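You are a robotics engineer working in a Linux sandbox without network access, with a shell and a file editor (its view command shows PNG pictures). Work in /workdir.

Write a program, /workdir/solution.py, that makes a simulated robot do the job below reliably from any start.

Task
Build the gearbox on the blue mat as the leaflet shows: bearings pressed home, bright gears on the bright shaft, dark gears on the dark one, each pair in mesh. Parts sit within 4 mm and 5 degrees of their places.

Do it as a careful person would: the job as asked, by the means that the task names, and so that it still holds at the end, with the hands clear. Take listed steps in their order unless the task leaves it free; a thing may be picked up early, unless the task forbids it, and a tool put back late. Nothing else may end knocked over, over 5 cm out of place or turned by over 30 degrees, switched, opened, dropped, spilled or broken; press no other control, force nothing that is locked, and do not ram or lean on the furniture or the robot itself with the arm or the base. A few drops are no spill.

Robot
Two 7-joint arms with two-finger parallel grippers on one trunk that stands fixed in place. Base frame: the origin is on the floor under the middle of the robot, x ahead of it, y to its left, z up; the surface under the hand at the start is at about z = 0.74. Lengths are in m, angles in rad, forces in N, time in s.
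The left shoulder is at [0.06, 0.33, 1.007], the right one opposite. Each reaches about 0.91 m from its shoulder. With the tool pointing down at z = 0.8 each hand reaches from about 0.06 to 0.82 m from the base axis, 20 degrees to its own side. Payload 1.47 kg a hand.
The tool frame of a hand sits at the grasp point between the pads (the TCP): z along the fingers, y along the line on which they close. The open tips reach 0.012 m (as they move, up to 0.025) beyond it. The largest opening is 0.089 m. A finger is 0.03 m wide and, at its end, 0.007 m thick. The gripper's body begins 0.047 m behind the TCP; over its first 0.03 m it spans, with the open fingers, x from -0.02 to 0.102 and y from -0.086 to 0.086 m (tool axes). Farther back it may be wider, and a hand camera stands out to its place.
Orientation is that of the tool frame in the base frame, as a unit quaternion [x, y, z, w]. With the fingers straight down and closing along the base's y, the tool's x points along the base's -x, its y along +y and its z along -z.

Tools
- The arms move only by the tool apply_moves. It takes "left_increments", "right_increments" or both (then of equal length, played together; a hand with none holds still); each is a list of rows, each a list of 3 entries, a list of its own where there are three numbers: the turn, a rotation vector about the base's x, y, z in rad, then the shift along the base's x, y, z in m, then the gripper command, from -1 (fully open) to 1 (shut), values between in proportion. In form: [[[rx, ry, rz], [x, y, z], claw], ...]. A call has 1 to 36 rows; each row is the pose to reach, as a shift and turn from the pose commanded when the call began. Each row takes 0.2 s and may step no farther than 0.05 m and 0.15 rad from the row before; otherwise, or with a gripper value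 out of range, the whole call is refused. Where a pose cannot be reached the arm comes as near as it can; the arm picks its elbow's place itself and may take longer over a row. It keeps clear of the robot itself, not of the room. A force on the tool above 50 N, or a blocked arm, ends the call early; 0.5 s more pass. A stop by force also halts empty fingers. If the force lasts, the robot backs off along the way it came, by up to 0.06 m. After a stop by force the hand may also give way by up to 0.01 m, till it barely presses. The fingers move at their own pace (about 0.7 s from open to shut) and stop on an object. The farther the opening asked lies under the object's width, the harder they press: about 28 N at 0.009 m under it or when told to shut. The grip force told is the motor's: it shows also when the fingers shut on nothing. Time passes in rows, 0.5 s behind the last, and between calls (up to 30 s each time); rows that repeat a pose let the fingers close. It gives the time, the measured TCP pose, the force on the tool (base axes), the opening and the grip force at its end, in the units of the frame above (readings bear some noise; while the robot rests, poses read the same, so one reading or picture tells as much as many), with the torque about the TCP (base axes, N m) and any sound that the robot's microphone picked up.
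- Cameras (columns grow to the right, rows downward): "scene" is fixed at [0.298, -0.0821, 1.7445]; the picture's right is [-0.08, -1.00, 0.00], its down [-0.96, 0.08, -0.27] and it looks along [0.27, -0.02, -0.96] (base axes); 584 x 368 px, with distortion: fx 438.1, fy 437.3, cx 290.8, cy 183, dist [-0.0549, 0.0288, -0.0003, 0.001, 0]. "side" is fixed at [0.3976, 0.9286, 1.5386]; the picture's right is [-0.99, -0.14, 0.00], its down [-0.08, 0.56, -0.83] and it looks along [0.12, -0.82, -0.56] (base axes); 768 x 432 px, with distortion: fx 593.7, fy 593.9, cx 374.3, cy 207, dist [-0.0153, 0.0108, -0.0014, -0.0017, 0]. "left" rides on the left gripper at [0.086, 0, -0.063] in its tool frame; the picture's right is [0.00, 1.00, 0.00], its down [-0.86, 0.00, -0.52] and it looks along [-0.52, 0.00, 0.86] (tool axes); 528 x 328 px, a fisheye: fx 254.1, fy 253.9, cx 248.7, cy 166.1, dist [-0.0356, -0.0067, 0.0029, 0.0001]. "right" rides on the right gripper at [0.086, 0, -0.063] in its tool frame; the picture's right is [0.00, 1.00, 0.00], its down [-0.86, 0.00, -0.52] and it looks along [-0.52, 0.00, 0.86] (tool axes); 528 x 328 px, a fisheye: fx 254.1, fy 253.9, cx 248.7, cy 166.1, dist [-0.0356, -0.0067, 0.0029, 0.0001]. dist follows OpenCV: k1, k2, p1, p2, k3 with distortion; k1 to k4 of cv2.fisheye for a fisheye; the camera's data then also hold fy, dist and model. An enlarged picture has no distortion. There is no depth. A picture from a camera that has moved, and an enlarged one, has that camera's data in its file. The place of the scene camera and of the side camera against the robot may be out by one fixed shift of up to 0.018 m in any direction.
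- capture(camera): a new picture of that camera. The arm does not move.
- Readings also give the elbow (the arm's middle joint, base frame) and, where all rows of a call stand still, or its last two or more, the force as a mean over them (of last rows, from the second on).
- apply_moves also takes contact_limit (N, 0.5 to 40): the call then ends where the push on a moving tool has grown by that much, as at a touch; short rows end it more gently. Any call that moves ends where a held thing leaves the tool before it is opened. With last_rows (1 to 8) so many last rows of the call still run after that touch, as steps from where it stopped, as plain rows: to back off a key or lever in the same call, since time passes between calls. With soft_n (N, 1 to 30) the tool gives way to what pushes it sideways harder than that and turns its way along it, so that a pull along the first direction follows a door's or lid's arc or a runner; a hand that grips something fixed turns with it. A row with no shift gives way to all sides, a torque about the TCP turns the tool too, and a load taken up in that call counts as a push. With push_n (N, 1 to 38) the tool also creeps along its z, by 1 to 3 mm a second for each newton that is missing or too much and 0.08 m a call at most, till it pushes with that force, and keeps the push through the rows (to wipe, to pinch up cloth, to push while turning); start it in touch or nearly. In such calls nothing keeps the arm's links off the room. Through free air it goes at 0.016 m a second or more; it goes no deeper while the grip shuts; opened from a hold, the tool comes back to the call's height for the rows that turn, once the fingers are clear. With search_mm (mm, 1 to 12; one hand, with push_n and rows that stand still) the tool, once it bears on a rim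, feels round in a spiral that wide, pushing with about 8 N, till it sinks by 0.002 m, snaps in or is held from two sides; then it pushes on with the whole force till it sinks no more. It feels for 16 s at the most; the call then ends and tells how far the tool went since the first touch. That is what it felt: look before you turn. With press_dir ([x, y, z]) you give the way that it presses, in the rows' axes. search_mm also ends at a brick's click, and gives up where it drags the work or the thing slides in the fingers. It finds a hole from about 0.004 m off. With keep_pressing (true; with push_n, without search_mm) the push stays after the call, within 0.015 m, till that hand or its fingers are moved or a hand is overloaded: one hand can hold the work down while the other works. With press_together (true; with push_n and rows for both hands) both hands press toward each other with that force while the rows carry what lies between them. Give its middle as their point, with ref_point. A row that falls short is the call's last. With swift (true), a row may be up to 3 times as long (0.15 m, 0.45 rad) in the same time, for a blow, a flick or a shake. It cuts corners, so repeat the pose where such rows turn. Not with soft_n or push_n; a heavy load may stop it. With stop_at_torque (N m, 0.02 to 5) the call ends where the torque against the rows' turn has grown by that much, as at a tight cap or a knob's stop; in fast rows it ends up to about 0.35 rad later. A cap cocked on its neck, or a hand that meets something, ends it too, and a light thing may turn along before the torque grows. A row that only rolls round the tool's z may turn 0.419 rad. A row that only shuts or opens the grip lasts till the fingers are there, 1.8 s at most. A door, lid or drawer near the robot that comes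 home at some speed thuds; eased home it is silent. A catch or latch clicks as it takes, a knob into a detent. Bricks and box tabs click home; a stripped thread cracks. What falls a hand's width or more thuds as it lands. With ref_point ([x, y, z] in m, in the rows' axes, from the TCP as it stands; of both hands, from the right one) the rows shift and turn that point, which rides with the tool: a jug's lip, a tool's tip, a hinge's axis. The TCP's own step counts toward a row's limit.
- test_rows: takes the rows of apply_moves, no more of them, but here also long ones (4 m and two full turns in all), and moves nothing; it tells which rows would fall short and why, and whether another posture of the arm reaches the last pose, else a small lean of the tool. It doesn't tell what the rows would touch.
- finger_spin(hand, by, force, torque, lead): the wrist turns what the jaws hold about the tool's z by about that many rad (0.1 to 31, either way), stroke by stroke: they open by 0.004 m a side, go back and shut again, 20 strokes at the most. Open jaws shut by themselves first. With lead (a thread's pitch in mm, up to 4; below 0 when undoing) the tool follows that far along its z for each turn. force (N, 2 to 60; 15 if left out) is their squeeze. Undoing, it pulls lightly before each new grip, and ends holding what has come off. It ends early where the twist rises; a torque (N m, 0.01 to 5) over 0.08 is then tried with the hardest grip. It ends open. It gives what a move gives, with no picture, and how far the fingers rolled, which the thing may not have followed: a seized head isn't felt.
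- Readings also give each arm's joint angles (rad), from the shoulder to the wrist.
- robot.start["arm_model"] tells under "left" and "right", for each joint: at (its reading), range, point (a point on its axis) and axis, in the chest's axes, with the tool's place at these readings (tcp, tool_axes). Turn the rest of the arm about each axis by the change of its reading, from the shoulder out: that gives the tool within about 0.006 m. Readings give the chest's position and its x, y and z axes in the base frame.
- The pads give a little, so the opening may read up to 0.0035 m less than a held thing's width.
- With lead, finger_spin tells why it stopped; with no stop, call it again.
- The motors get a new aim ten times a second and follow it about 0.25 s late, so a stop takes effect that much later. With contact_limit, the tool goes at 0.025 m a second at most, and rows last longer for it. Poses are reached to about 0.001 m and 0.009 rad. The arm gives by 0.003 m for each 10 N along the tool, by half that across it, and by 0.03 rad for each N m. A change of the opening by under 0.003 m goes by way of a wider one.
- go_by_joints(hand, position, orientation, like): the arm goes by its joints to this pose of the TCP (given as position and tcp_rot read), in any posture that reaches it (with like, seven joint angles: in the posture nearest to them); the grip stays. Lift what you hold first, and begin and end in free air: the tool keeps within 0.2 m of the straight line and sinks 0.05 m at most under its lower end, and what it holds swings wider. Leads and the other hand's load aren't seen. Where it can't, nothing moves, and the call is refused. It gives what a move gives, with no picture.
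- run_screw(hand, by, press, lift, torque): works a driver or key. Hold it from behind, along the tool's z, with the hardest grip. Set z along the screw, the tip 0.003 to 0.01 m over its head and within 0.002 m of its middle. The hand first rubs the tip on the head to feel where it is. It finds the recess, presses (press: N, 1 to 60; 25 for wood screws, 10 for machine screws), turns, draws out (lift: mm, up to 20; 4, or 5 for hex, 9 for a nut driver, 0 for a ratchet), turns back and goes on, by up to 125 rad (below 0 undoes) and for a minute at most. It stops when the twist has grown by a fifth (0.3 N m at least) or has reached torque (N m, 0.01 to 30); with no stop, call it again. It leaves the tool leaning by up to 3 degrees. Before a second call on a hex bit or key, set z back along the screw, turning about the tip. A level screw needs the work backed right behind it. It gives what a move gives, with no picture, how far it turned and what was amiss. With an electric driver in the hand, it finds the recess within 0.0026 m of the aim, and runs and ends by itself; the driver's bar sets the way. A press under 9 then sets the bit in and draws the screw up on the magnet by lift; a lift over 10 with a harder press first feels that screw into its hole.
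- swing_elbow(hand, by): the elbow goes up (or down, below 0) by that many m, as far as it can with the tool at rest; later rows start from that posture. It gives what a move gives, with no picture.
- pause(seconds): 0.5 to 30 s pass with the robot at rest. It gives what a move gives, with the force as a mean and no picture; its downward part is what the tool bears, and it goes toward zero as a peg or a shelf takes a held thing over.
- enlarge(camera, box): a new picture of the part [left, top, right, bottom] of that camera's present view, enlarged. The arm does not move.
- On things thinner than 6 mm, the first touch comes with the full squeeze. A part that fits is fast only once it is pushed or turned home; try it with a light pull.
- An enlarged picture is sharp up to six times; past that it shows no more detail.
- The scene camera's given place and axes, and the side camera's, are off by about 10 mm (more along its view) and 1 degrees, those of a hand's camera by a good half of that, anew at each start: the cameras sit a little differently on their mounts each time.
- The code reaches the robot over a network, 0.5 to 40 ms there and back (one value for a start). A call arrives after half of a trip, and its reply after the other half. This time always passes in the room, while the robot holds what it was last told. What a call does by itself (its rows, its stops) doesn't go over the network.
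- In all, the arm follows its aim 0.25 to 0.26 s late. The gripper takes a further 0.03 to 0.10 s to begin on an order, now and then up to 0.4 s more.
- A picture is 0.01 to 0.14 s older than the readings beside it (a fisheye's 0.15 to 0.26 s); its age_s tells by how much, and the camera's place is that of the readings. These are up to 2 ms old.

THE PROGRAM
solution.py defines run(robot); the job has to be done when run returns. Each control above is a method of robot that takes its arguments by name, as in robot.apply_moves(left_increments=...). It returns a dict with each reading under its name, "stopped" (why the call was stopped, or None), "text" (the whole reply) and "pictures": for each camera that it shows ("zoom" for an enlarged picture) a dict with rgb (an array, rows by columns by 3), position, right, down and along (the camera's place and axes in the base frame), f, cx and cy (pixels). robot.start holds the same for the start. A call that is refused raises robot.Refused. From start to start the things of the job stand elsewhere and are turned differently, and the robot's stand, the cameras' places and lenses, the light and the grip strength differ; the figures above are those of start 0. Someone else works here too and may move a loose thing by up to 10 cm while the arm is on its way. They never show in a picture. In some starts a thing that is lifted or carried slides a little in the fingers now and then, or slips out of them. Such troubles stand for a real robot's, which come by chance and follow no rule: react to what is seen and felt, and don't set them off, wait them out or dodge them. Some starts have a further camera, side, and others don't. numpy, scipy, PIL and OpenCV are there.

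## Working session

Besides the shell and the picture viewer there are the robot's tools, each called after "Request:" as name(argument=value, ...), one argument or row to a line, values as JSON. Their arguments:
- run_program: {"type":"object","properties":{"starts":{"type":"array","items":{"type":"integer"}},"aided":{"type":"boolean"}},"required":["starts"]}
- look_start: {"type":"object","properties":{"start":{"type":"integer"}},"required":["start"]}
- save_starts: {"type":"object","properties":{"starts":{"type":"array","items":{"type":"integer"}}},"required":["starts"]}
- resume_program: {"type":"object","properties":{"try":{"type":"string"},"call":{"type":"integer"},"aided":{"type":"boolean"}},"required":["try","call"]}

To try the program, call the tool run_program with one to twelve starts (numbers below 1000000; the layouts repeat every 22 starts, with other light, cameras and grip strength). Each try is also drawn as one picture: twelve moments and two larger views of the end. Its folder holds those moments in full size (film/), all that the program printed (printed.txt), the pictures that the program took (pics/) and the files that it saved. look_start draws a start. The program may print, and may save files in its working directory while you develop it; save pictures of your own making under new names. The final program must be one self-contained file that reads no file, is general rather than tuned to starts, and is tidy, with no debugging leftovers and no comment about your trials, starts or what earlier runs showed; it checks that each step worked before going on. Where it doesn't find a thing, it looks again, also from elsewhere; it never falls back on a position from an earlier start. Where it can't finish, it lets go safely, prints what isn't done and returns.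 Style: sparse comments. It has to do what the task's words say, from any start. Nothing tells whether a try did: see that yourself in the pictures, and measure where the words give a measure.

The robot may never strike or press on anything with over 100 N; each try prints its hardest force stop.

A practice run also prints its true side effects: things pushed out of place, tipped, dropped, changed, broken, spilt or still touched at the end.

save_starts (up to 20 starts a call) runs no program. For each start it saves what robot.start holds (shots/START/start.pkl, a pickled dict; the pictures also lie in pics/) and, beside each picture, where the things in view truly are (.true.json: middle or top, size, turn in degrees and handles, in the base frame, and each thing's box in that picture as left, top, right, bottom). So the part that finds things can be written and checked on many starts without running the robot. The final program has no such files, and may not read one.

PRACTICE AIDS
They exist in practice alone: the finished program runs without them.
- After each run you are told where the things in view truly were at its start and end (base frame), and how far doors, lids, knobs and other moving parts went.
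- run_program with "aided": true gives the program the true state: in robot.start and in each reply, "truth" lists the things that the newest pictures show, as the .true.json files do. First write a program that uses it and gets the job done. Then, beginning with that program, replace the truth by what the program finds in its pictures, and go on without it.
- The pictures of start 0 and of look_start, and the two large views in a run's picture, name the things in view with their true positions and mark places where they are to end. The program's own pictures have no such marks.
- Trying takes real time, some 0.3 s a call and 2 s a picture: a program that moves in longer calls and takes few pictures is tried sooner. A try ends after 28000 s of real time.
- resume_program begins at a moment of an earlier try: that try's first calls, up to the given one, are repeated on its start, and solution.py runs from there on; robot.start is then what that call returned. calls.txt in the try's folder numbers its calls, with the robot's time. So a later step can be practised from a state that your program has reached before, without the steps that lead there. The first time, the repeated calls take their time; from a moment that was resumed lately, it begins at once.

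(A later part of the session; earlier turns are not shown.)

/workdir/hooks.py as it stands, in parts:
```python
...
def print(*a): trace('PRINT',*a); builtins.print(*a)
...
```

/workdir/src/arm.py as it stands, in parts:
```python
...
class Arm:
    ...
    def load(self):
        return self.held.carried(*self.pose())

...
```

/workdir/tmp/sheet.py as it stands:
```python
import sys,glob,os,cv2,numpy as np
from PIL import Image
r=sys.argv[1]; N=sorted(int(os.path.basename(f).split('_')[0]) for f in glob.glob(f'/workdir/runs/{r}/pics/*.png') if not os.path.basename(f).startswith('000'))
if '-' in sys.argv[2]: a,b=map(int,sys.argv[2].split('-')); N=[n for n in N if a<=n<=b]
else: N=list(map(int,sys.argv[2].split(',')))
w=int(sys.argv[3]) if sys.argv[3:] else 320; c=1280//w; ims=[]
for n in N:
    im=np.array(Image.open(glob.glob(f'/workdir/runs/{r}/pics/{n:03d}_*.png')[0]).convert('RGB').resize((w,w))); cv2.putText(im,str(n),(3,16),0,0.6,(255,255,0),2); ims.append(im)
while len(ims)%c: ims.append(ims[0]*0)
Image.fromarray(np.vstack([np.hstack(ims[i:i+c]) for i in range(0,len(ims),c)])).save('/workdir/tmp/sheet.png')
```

```bash
cd /workdir && tail -15 runs/046_start3319/calls.txt | cut -c1-200; ls runs/046_start3319/pics | grep png | awk -F_ '$1>=555' | tr '\n' ' '; python tmp/sheet.py 046_start3319 640-691 256
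```

```text
625 1001.6 s enlarge
626 1001.6 s enlarge
627 1003.3 s apply_moves
628 1003.6 s enlarge
629 1011.4 s apply_moves
630 1012.1 s apply_moves
631 1012.4 s enlarge
632 1012.5 s enlarge
633 1014.0 s apply_moves
634 1014.3 s enlarge
635 1022.1 s apply_moves
636 1023.6 s apply_moves
637 1028.7 s apply_moves
638 1029.0 s enlarge
639 1031.6 s go_by_joints
556_zoom.png 559_zoom.png 573_zoom.png 575_zoom.png 577_zoom.png 580_zoom.png 581_right.png 582_zoom.png 587_zoom.png 589_zoom.png 591_zoom.png 592_right.png 593_zoom.png 597_zoom.png 598_zoom.png 600_zoom.png 601_right.png 602_zoom.png 606_zoom.png 608_zoom.png 610_zoom.png 612_zoom.png 617_zoom.png 620_zoom.png 633_zoom.png 635_zoom.png 637_zoom.png 640_zoom.png 641_zoom.png 643_zoom.png 646_zoom.png 647_zoom.png 650_zoom.png 653_zoom.png 654_right.png 655_zoom.png 656_zoom.png 658_zoom.png 661_zoom.png 662_zoom.png 664_zoom.png 667_zoom.png 668_right.png 669_zoom.png 670_zoom.png 672_zoom.png 675_zoom.png 676_right.png 677_zoom.png 678_zoom.png 680_zoom.png 684_zoom.png 685_zoom.png 687_zoom.png 691_zoom.png 
```

View /workdir/tmp/sheet.png

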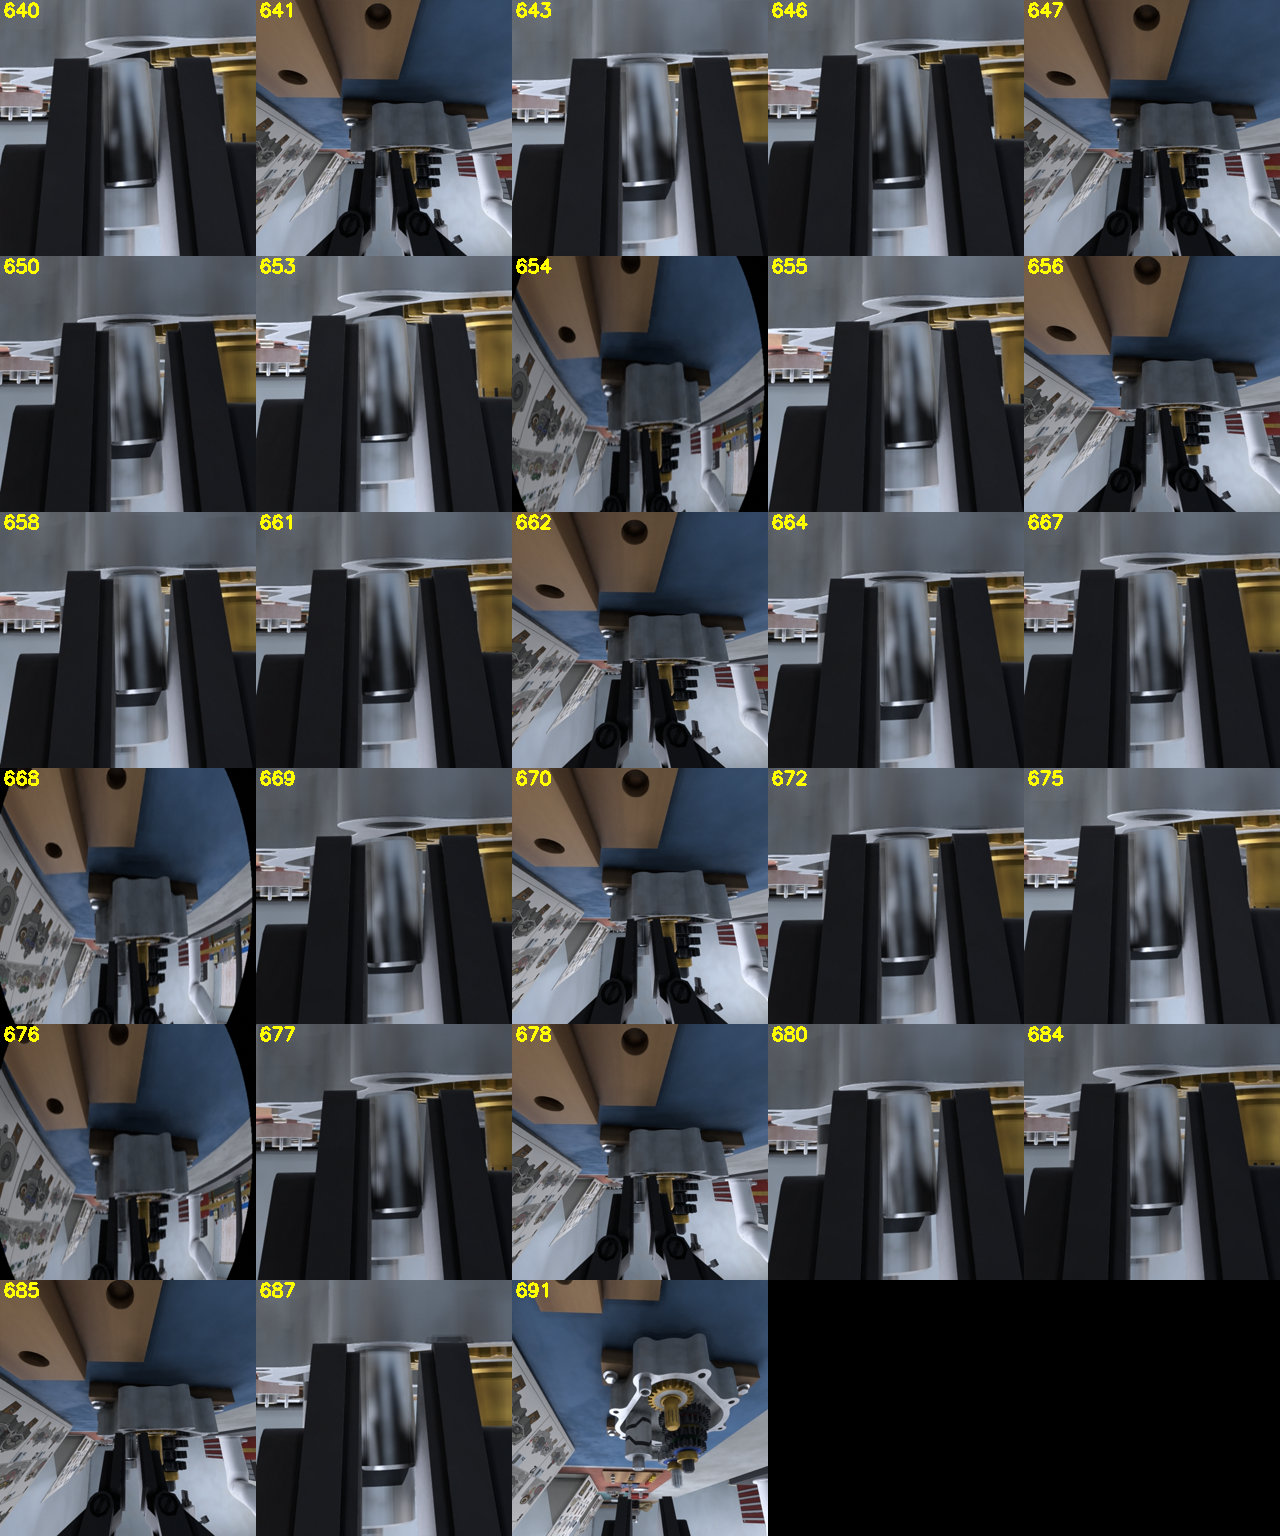

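```bash
cd /workdir && python tmp/sheet.py 046_start3319 556-637 256
```

```text
(no output)
```

View /workdir/tmp/sheet.png

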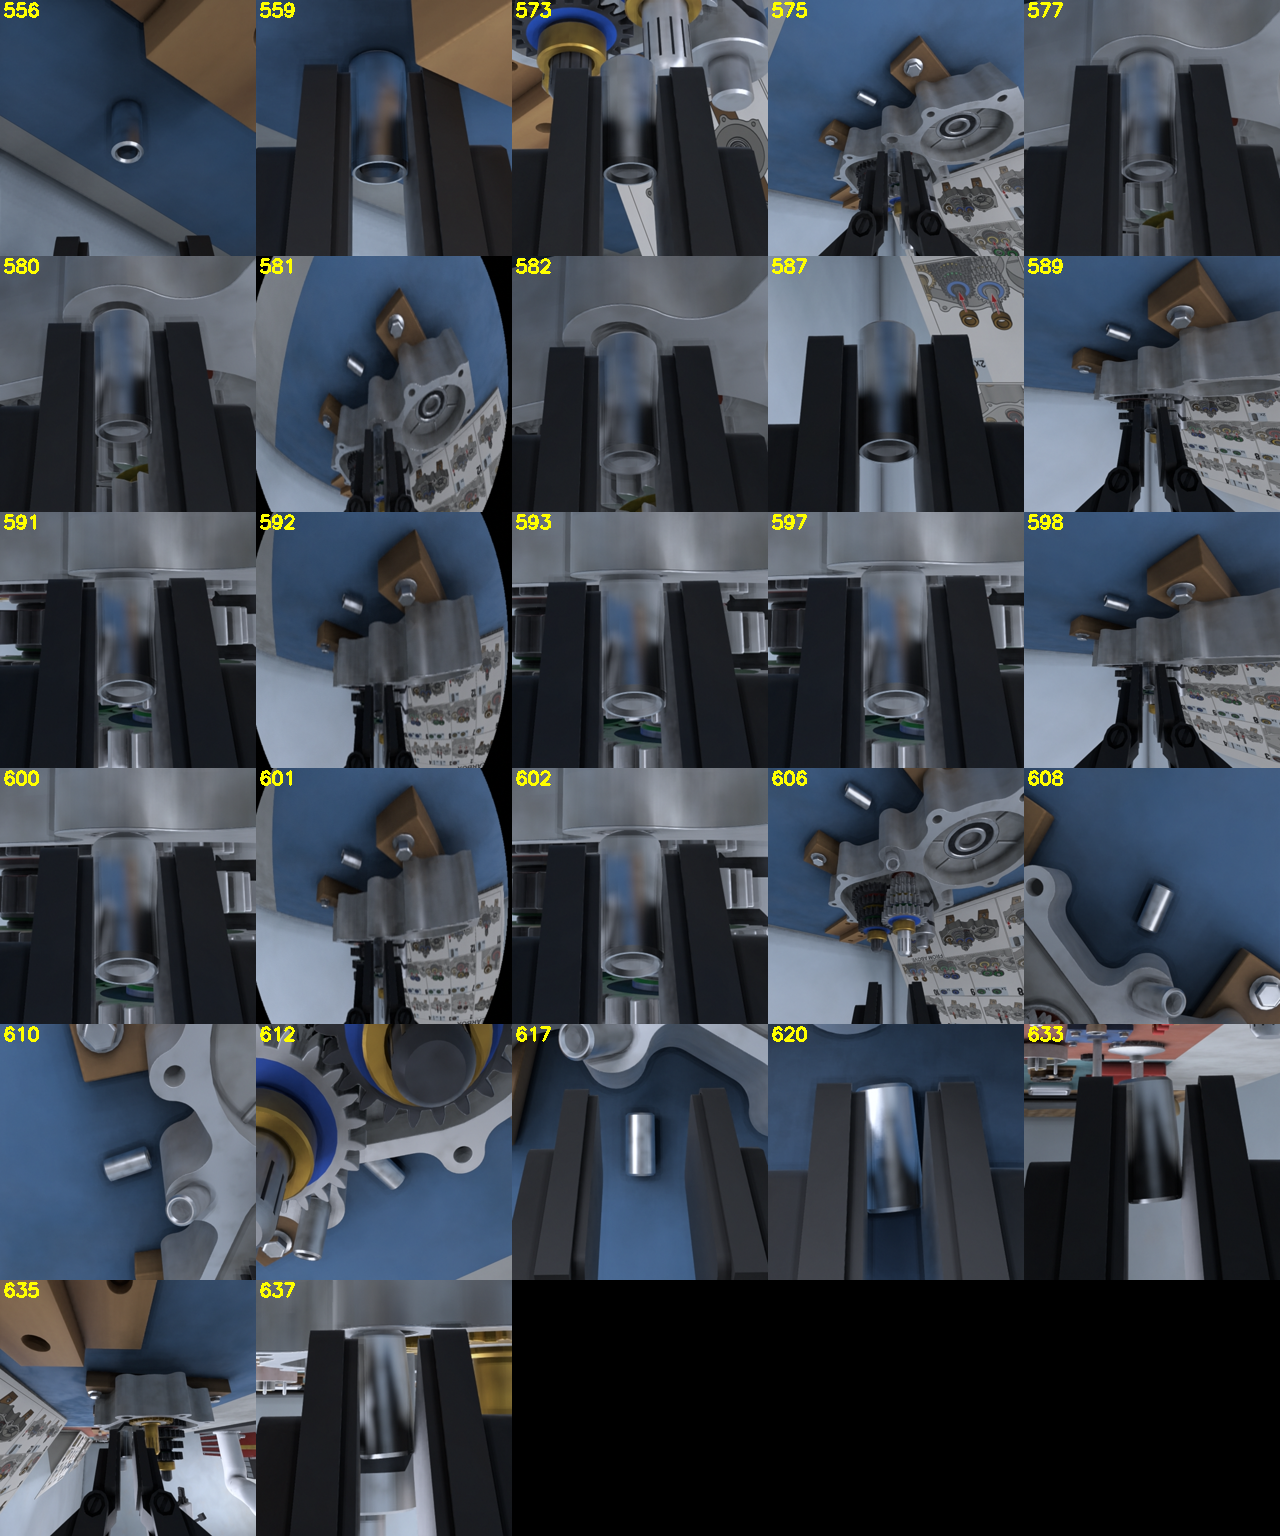

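```bash
cd /workdir && cat runs/046_start3314/printed.txt; wc -l runs/046_start3314/calls.txt; ls runs/046_start3314/pics | grep png | tr '\n' ' '; python - <<'E'
import json,glob
for f in glob.glob('/workdir/shots/14/*scene*.true.json')+glob.glob('/workdir/shots/14/pics/*scene*.true.json'):
    d=json.load(open(f)); T=d.get('things',d) if isinstance(d,dict) else d
    for t in T: print(t.get('name'),t.get('centre') or t.get('middle') or t.get('top'))
E
```

```text
The bearing: it slipped in the fingers.
The bearing: the fingers did not close on it.
The dark red gear: the right arm was stopped on its way: stopped (right hand): the held thing left the tool; the commanded pose is now the measured one.
The dowel: it was not found.
The dowel: it was not found.
Stopped: the dowel could not be fitted. Not fitted: dowel.
680 runs/046_start3314/calls.txt
000_left.png 000_right.png 000_scene.png 000_side.png 005_right.png 007_right.png 010_zoom.png 012_zoom.png 015_zoom.png 018_zoom.png 021_zoom.png 024_zoom.png 029_zoom.png 032_zoom.png 036_zoom.png 038_zoom.png 042_zoom.png 044_zoom.png 047_zoom.png 049_zoom.png 053_zoom.png 057_zoom.png 064_zoom.png 066_zoom.png 071_zoom.png 074_zoom.png 080_zoom.png 082_zoom.png 086_zoom.png 089_zoom.png 095_zoom.png 097_zoom.png 101_zoom.png 108_zoom.png 110_zoom.png 112_zoom.png 116_zoom.png 125_zoom.png 127_zoom.png 131_zoom.png 135_zoom.png 139_zoom.png 142_zoom.png 145_zoom.png 148_zoom.png 155_zoom.png 157_zoom.png 163_zoom.png 165_zoom.png 168_zoom.png 172_zoom.png 180_zoom.png 183_zoom.png 187_zoom.png 190_zoom.png 193_zoom.png 196_zoom.png 206_zoom.png 208_zoom.png 213_zoom.png 215_zoom.png 218_zoom.png 222_zoom.png 230_zoom.png 232_zoom.png 237_zoom.png 239_zoom.png 241_zoom.png 245_zoom.png 248_zoom.png 256_zoom.png 258_zoom.png 262_zoom.png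 265_zoom.png 272_zoom.png 274_zoom.png 281_zoom.png 283_zoom.png 287_zoom.png 290_zoom.png 304_zoom.png 306_zoom.png 308_zoom.png 312_zoom.png 314_zoom.png 318_zoom.png 321_zoom.png 330_zoom.png 332_zoom.png 337_zoom.png 340_zoom.png 344_zoom.png 347_zoom.png 359_zoom.png 365_zoom.png 368_zoom.png 372_zoom.png 381_zoom.png 383_zoom.png 389_zoom.png 392_zoom.png 395_zoom.png 398_zoom.png 405_zoom.png 407_zoom.png 411_zoom.png 413_zoom.png 417_zoom.png 420_zoom.png 433_zoom.png 435_zoom.png 440_zoom.png 442_zoom.png 445_zoom.png 448_zoom.png 458_zoom.png 460_zoom.png 462_zoom.png 467_zoom.png 469_zoom.png 472_zoom.png 475_zoom.png 486_zoom.png 488_zoom.png 493_zoom.png 495_zoom.png 498_zoom.png 501_zoom.png 510_zoom.png 512_zoom.png 516_zoom.png 519_zoom.png 522_zoom.png 525_zoom.png 537_zoom.png 539_zoom.png 543_zoom.png 545_zoom.png 548_zoom.png 552_zoom.png 559_zoom.png 561_zoom.png 565_zoom.png 567_zoom.png 570_zoom.png 573_zoom.png 581_zoom.png 583_zoom.png 585_zoom.png 589_zoom.png 591_zoom.png 593_zoom.png 595_zoom.png 598_zoom.png 600_zoom.png 602_zoom.png 604_zoom.png 606_zoom.png 608_zoom.png 610_zoom.png 613_zoom.png 616_zoom.png 619_zoom.png 621_zoom.png 623_zoom.png 625_zoom.png 627_zoom.png 629_zoom.png 632_zoom.png 635_zoom.png 637_zoom.png 639_zoom.png 641_zoom.png 644_zoom.png 648_zoom.png 650_zoom.png 652_zoom.png 656_zoom.png 660_zoom.png 663_zoom.png 665_zoom.png 667_zoom.png 669_zoom.png 671_zoom.png 673_zoom.png 675_zoom.png 677_zoom.png 679_zoom.png 681_zoom.png 684_zoom.png 686_zoom.png 688_zoom.png 690_zoom.png 692_zoom.png 694_zoom.png 696_zoom.png 698_zoom.png 700_zoom.png 703_zoom.png 707_zoom.png 709_zoom.png 711_zoom.png 713_zoom.png 715_zoom.png 717_zoom.png 719_zoom.png 721_zoom.png 723_zoom.png 725_zoom.png 728_zoom.png 730_zoom.png 732_zoom.png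 734_zoom.png 736_zoom.png 738_zoom.png long bright shaft [0.703, -0.273, 0.796]
dark shaft [0.705, -0.319, 0.791]
short yellow-plated spindle [0.668, -0.422, 0.781]
shift drum [0.583, -0.267, 0.782]
bronze thrust collar [0.599, -0.336, 0.744]
hollow dowel [0.512, -0.103, 0.75]
bronze thrust collar [0.754, -0.48, 0.744]
hollow dowel [0.512, -0.242, 0.75]
bright red-ringed gear [0.697, 0.081, 0.746]
dark red-ringed gear [0.439, -0.052, 0.746]
bright yellow-ringed gear [0.717, 0.023, 0.746]
dark yellow-ringed gear [0.786, 0.23, 0.746]
bright green-ringed gear [0.559, 0.058, 0.746]
dark green-ringed gear [0.664, 0.22, 0.746]
bright blue-ringed gear [0.398, -0.146, 0.746]
dark blue-ringed gear [0.445, 0.124, 0.746]
```

View /workdir/runs/046_start3314/film.png

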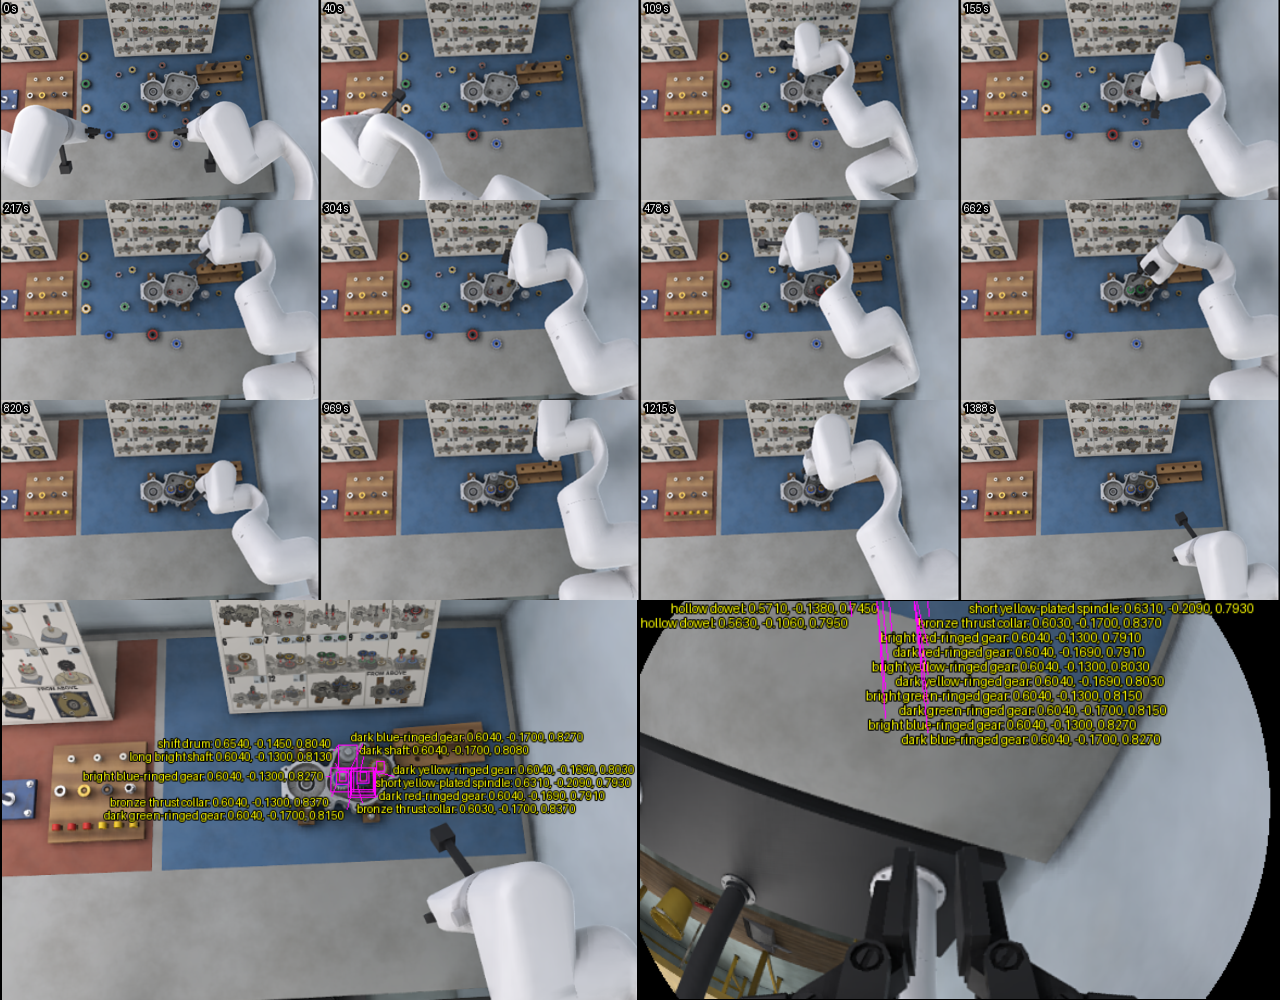

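```bash
cd /workdir && python tmp/sheet.py 046_start3314 283-347 256; cp tmp/sheet.png tmp/sheet1.png; python tmp/sheet.py 046_start3314 585-650 256
```

```text
(no output)
```

View /workdir/tmp/sheet1.png

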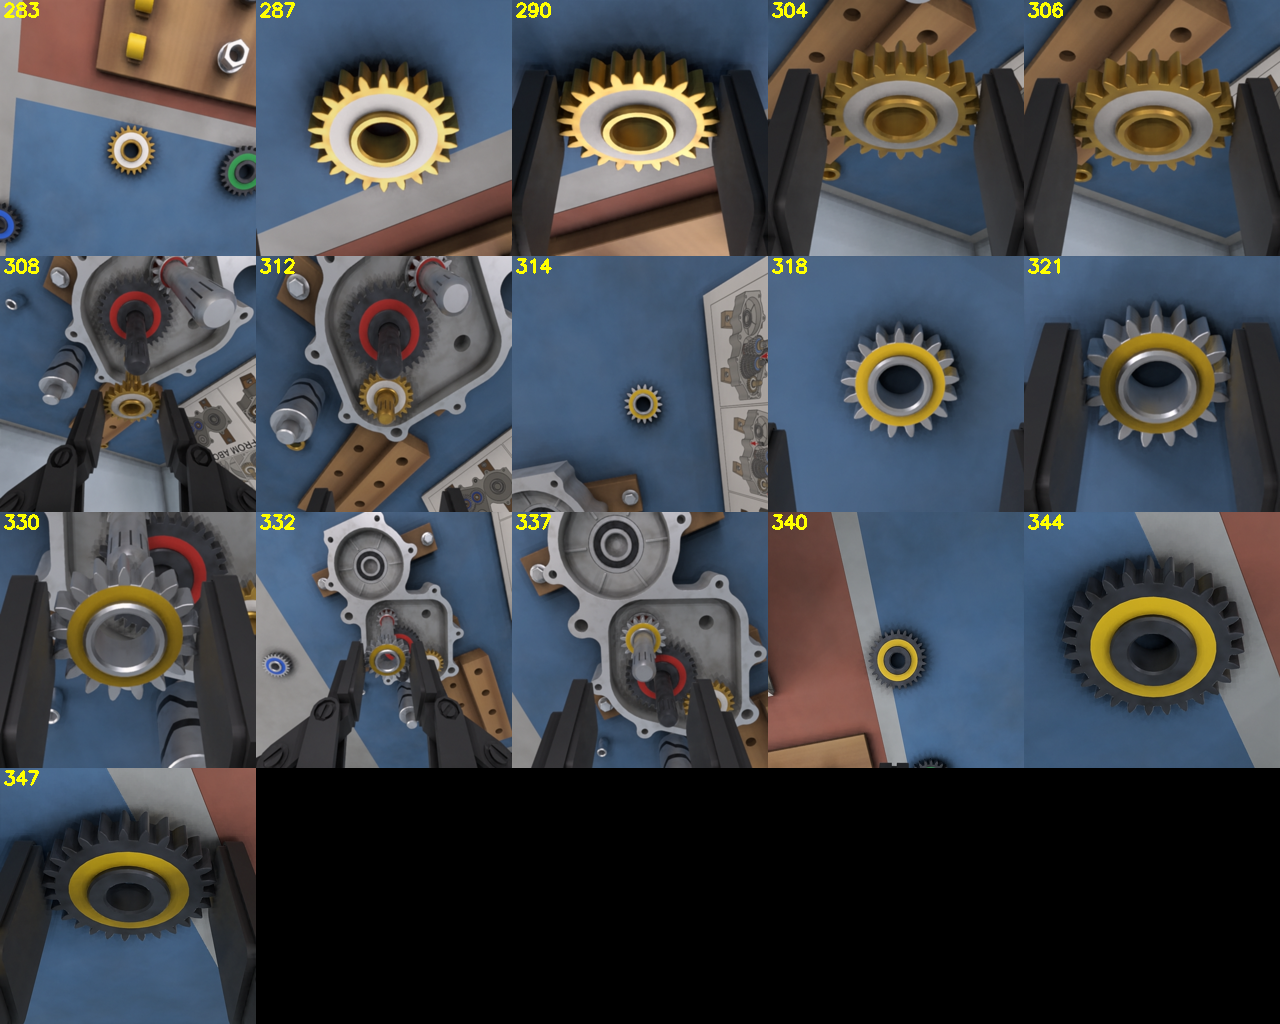

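View /workdir/tmp/sheet.png

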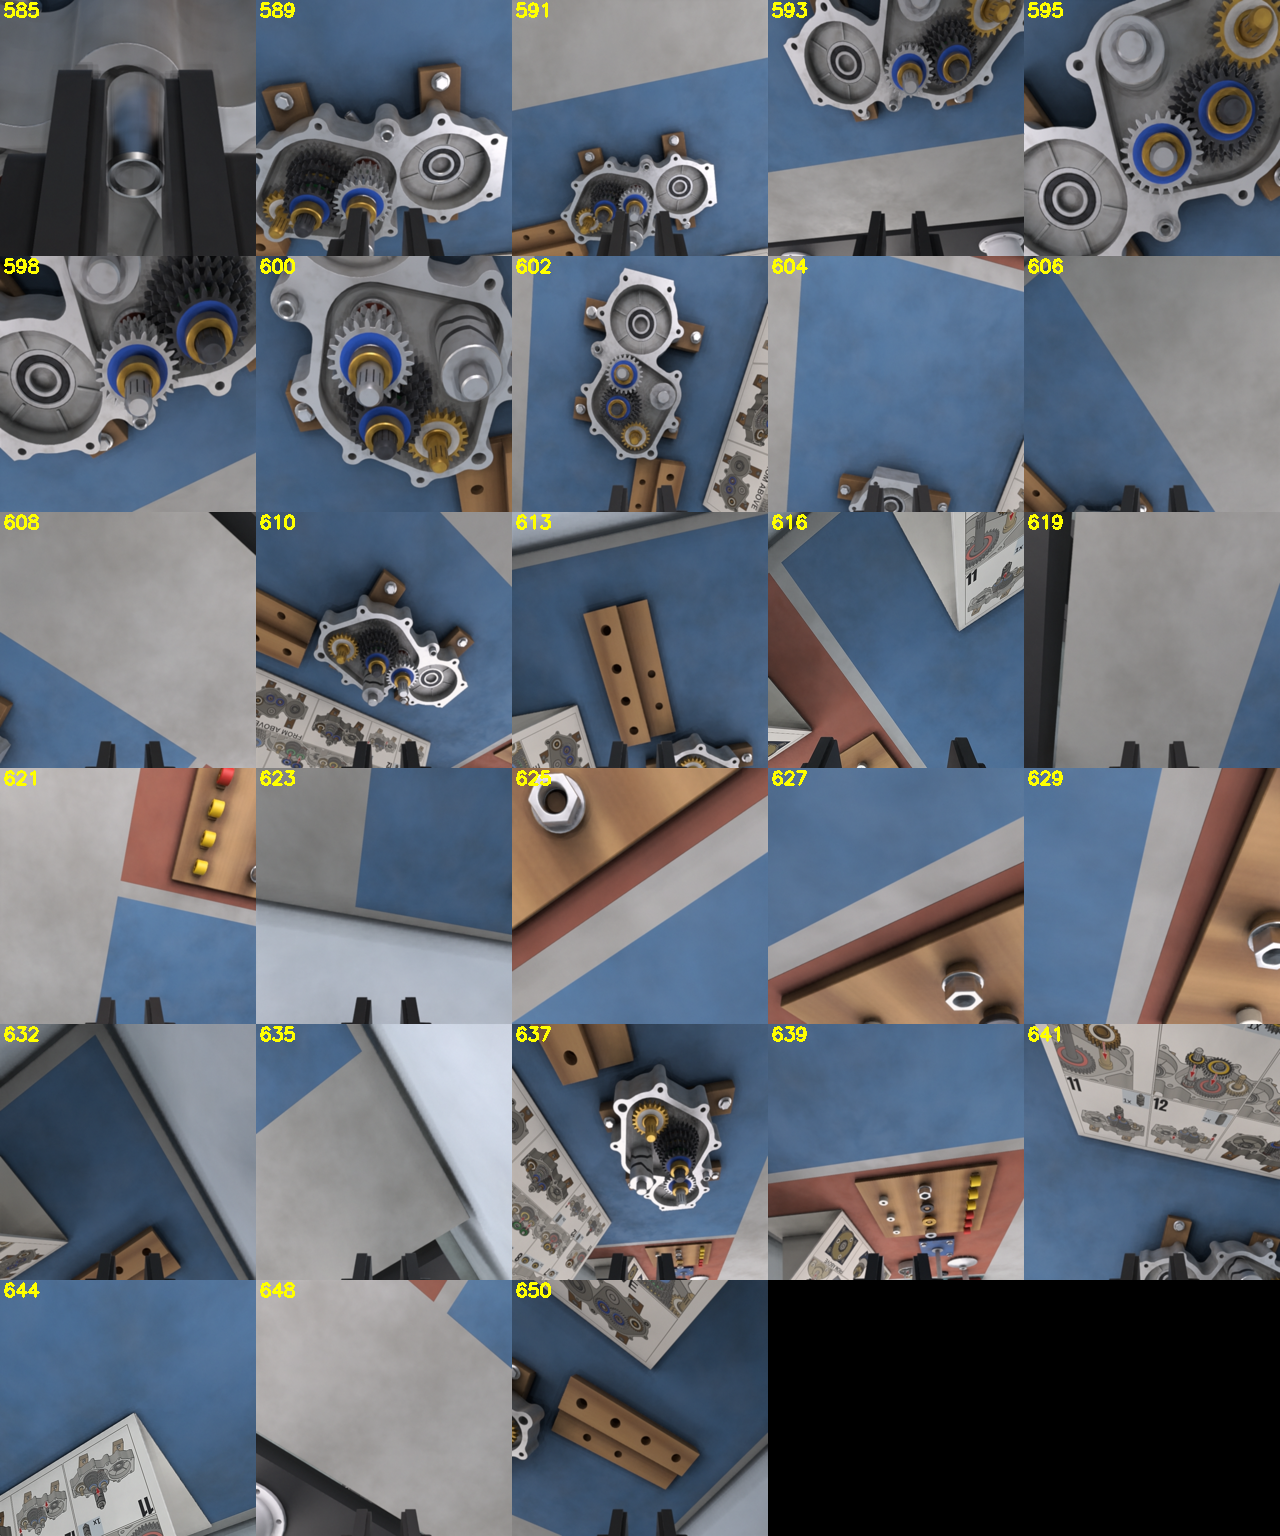

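```bash
cd /workdir; cat tmp/b17.py tmp/r17.py; cat runs/046_start3317/printed.txt; sed -n 60,100p runs/046_start3317/calls.txt; cat src/util.py; sed -n 1,60p off.py
```

```text
exec(open('/workdir/tmp/rb.py').read().split("if __name__")[0])
name='046_start3317'; B,cam=rebuild(name); print(B.case.pose,B.mat.pose,B.leaflet.pose)
for n in numbers(name)[6:42]:
    p=pic(name,n,cam); B.loose=[]
    try: discover(B,p,[BEARING])
    except Exception as e: print(n,'exc',e)
    print(n,'eye',p.eye*1e3,[(g.centre*1e3,round(g.score,2),round(float(norm(p.eye-g.centre)),2),round(float(unit(p.eye-g.centre)[2]),2)) for g in B.loose if g.centre[1]<-0.3])
exec(open('/workdir/tmp/rb.py').read().split("if __name__")[0])
name='046_start3317'; B,cam=rebuild(name); job=fake_job(3317,B); arm=job.right
for sign in (1,-1):
  for lean in (0.3,0.55,0.7,0.85,1.0,1.15,1.3):
    R=hand_rotation(-0.09+(sign<0)*math.pi,sign*lean); best=None
    for x in np.arange(0.8,1.1,0.005):
        tip=np.array([x,-0.408,0.745]); pos=tip-R@[0,0,0.025]
        j,_=arm.kinematics.postures(pos,R)
        if len(j): best=(round(x,3),j[0][3].round(2),bool(arm.kinematics.in_reach(pos[None],R[None])[0]),round(arm.stroke(pos,R,0.05)[1],2),(B.gap(placed(hand_balls(0.038),pos,R))-hand_balls(0.038)[:,3])[84:].min().round(3))
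    print(sign,lean,best)
The bearing: the fingers did not close on it.
The bearing: there is no room to take hold of it.
The bearing: it did not stay where it was seen.
The bearing: it did not stay where it was seen.
The bearing: it did not stay where it was seen.
The bearing: it did not stay where it was seen.
The bearing: it did not stay where it was seen.
The bearing: it did not stay where it was seen.
The bearing: it did not stay where it was seen.
The bearing: it did not stay where it was seen.
The bearing: it did not stay where it was seen.
The bearing: it did not stay where it was seen.
The bearing: it did not stay where it was seen.
The bearing: it did not stay where it was seen.
The bearing: it did not stay where it was seen.
The bearing: it did not stay where it was seen.
The bearing: it did not stay where it was seen.
The bearing: it did not stay where it was seen.
Stopped: the bearing could not be fitted. Not fitted: bearing, bright shaft, dark shaft, spindle, bright red gear, dark red gear, kick pinion, bright yellow gear, dark yellow gear, bright green gear, dark green gear, bright blue gear, dark blue gear, collar, collar, shift drum, dowel, dowel.
60 125.2 s apply_moves
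61 125.9 s go_by_joints
62 126.2 s enlarge
63 128.8 s apply_moves
64 130.7 s apply_moves
65 133.6 s apply_moves
66 133.9 s enlarge
67 136.7 s go_by_joints
68 137.0 s enlarge
69 141.9 s apply_moves
70 145.3 s go_by_joints
71 145.6 s enlarge
72 148.3 s apply_moves
73 149.2 s apply_moves
74 150.1 s apply_moves
75 152.6 s apply_moves
76 156.0 s go_by_joints
77 156.3 s enlarge
78 159.1 s go_by_joints
79 159.3 s enlarge
80 161.4 s go_by_joints
81 161.7 s enlarge
82 163.5 s go_by_joints
83 163.8 s enlarge
84 165.5 s go_by_joints
85 165.8 s enlarge
86 167.8 s go_by_joints
87 168.1 s enlarge
88 170.3 s go_by_joints
89 170.6 s enlarge
90 172.6 s go_by_joints
91 172.9 s enlarge
92 174.9 s go_by_joints
93 175.2 s enlarge
94 176.9 s go_by_joints
95 177.2 s enlarge
96 179.0 s go_by_joints
97 179.3 s enlarge
98 180.9 s go_by_joints
99 181.2 s enlarge
100 182.9 s go_by_joints
UP = np.array([0.0, 0.0, 1.0])
DOWN = np.diag([-1.0, 1.0, -1.0])


class Trouble(Exception):
    pass


def norm(v):
    return np.linalg.norm(v, axis=-1)


def unit(v):
    return v / (norm(v)[..., None] + 1e-12)


def wrap(angle, period=2 * math.pi):
    return (angle + period / 2) % period - period / 2


def turn_of(rotvec):
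    return Rotation.from_rotvec(rotvec).as_matrix()


def heading(angle):
    return np.stack([np.cos(angle), np.sin(angle), 0 * np.asarray(angle)], -1)


def around(count):
    return np.arange(count) * (2 * math.pi / count)


def at_height(point, z):
    return np.array([point[0], point[1], z])


def hand_rotation(yaw, pitch=0.0):
    """Fingers down, the hand camera looking along yaw; pitch leans the fingers that way."""
    return turn_of(np.multiply.outer(yaw, UP)) @ turn_of([0, -pitch, 0]) @ DOWN


def frame_of(axis):
    """A rotation that takes the vertical to axis."""
    return turn_of(unit(np.cross(UP, axis + [1e-9, 0, 0])) * math.acos(np.clip(axis[2], -1, 1)))
import pickle,sys,glob,json
from PIL import Image
ns=globals()
for f in ('head','util','kin','picture','case','parts','bench','sight','arm','plan','scout','job'):
    try: exec(compile(open(f'/workdir/src/{f}.py').read(),f'src/{f}.py','exec'),ns)
    except FileNotFoundError: pass
np.set_printoptions(precision=2,suppress=True,linewidth=200,legacy='1.25')
from dev import grid
def load(n,run='016'):
    L=pickle.load(open(f'/workdir/runs/{run}_start{n}/log.pkl','rb')); M={'right':Camera(),'left':Camera()}; out={}
    for e in L: out.setdefault((e['arm'],e['tag']),[]).append(Picture(e,M[e['arm']]))
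    return out,M
def cal(n):
    P,M=load(n); c=pickle.load(open(f'/workdir/tmp/cal{n}.pkl','rb')); M['right'].mount=c[0]; M['left'].mount=c[1]; case=Frame(c[2]-[0,0,.054,0])
    fl=case.lay(*circle(np.array([35,-48,FLOOR]),12))[0]
    for a in M: M[a].grey=np.median(np.concatenate([e.sample(e.smooth,e.project(fl)) for e in P[a,'case']]),0)
    return P,case
def bench_for(n,B=None):
    P,c=cal(n); B=B or Bench(); B.set_case(c); B.rack=Frame(pickle.load(open(f'/workdir/tmp/rack{n}.pkl','rb'))); B.loose=[]; B.fitted=[]; return P,B
def rgbplan(p,middle,span,step):
    px=p.project(square_grid(np.array(middle),span,step)); return (np.clip(p.sample(p.smooth,px)**2,0,255)*p.shows(px)[...,None]).astype(np.uint8)
def draw(p,pts,im=None,col=(255,0,255)):
    im=p.rgb.copy() if im is None else im
    for q in p.project(pts):
        if p.shows(q,1): im[int(round(q[1])),int(round(q[0]))]=col
    return im
def truth(n):
    T={}
    for f in glob.glob(f'/workdir/shots/{n%22}/pics/*.true.json'):
        for t in json.load(open(f))['things']: T[t['name'],tuple(np.round(t['centre'],2))]=t
    return list(T.values())
STARTS=(0,1,9,14,15,29)
def short(g): return g.kind.name.replace('bright','b').replace('dark','d').replace(' gear','').replace(' ','')+('' if g.upright else '~')
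def crop(B,p,part,txt,half=None,n=180,known=None):
    q=p.project(part.centre); s=(half or max(part.kind.height*0.6,part.kind.radius*1.5))*MM*p.focus[0]/norm(p.eye-part.centre); h=n//2; k=h/s
    im=cv2.warpAffine(p.rgb,np.array([[k,0,h-k*q[0]],[0,k,h-k*q[1]]]),(n,n),flags=cv2.INTER_CUBIC)
    sh=seen_outline(B,part,p,known); pts=vis(part,p) if sh is None else sh[0]
    for u in (p.project(pts)-q)*k+h:
        if (0<u).all() and (u<n-1).all(): im[int(round(u[1])),int(round(u[0]))]=(255,0,255)
    cv2.putText(im,txt,(2,12),0,0.4,(255,255,0)); return im
KIND={k.name:k for k in KIT}
def runpics(name):
    out=[]; f=open(f'/workdir/runs/{name}/pics.pkl','rb')
    while True:
        try: out.append(pickle.load(f))
        except Exception: return out
_B=None
def state(e):
    """bench, picture, held for a pics.pkl entry"""
    global _B
    _B=_B or Bench(); B=_B
    B.case,B.mat,B.leaflet,B.rack=[None if f is None else Frame(f) for f in e['frames']]
    mk=lambda t: Part(KIND[t[0]],t[1],t[2],t[3])
    B.loose=[mk(t) for t in e['loose']]; B.fitted=[mk(t) for t in e['fitted']]; B.surveyed=True
    c=Camera(); c.mount,c.grey=e['mount'],e['grey']
    p=Picture(dict(e,rgb=cv2.imdecode(e['jpg'],1)),c,e['opening'])
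    return B,p,(mk(e['held']) if e['held'] else None)
def vis(g,p):
    a,_,s=g.outline(p.eye); return a[s>=0]
def things(e):
```

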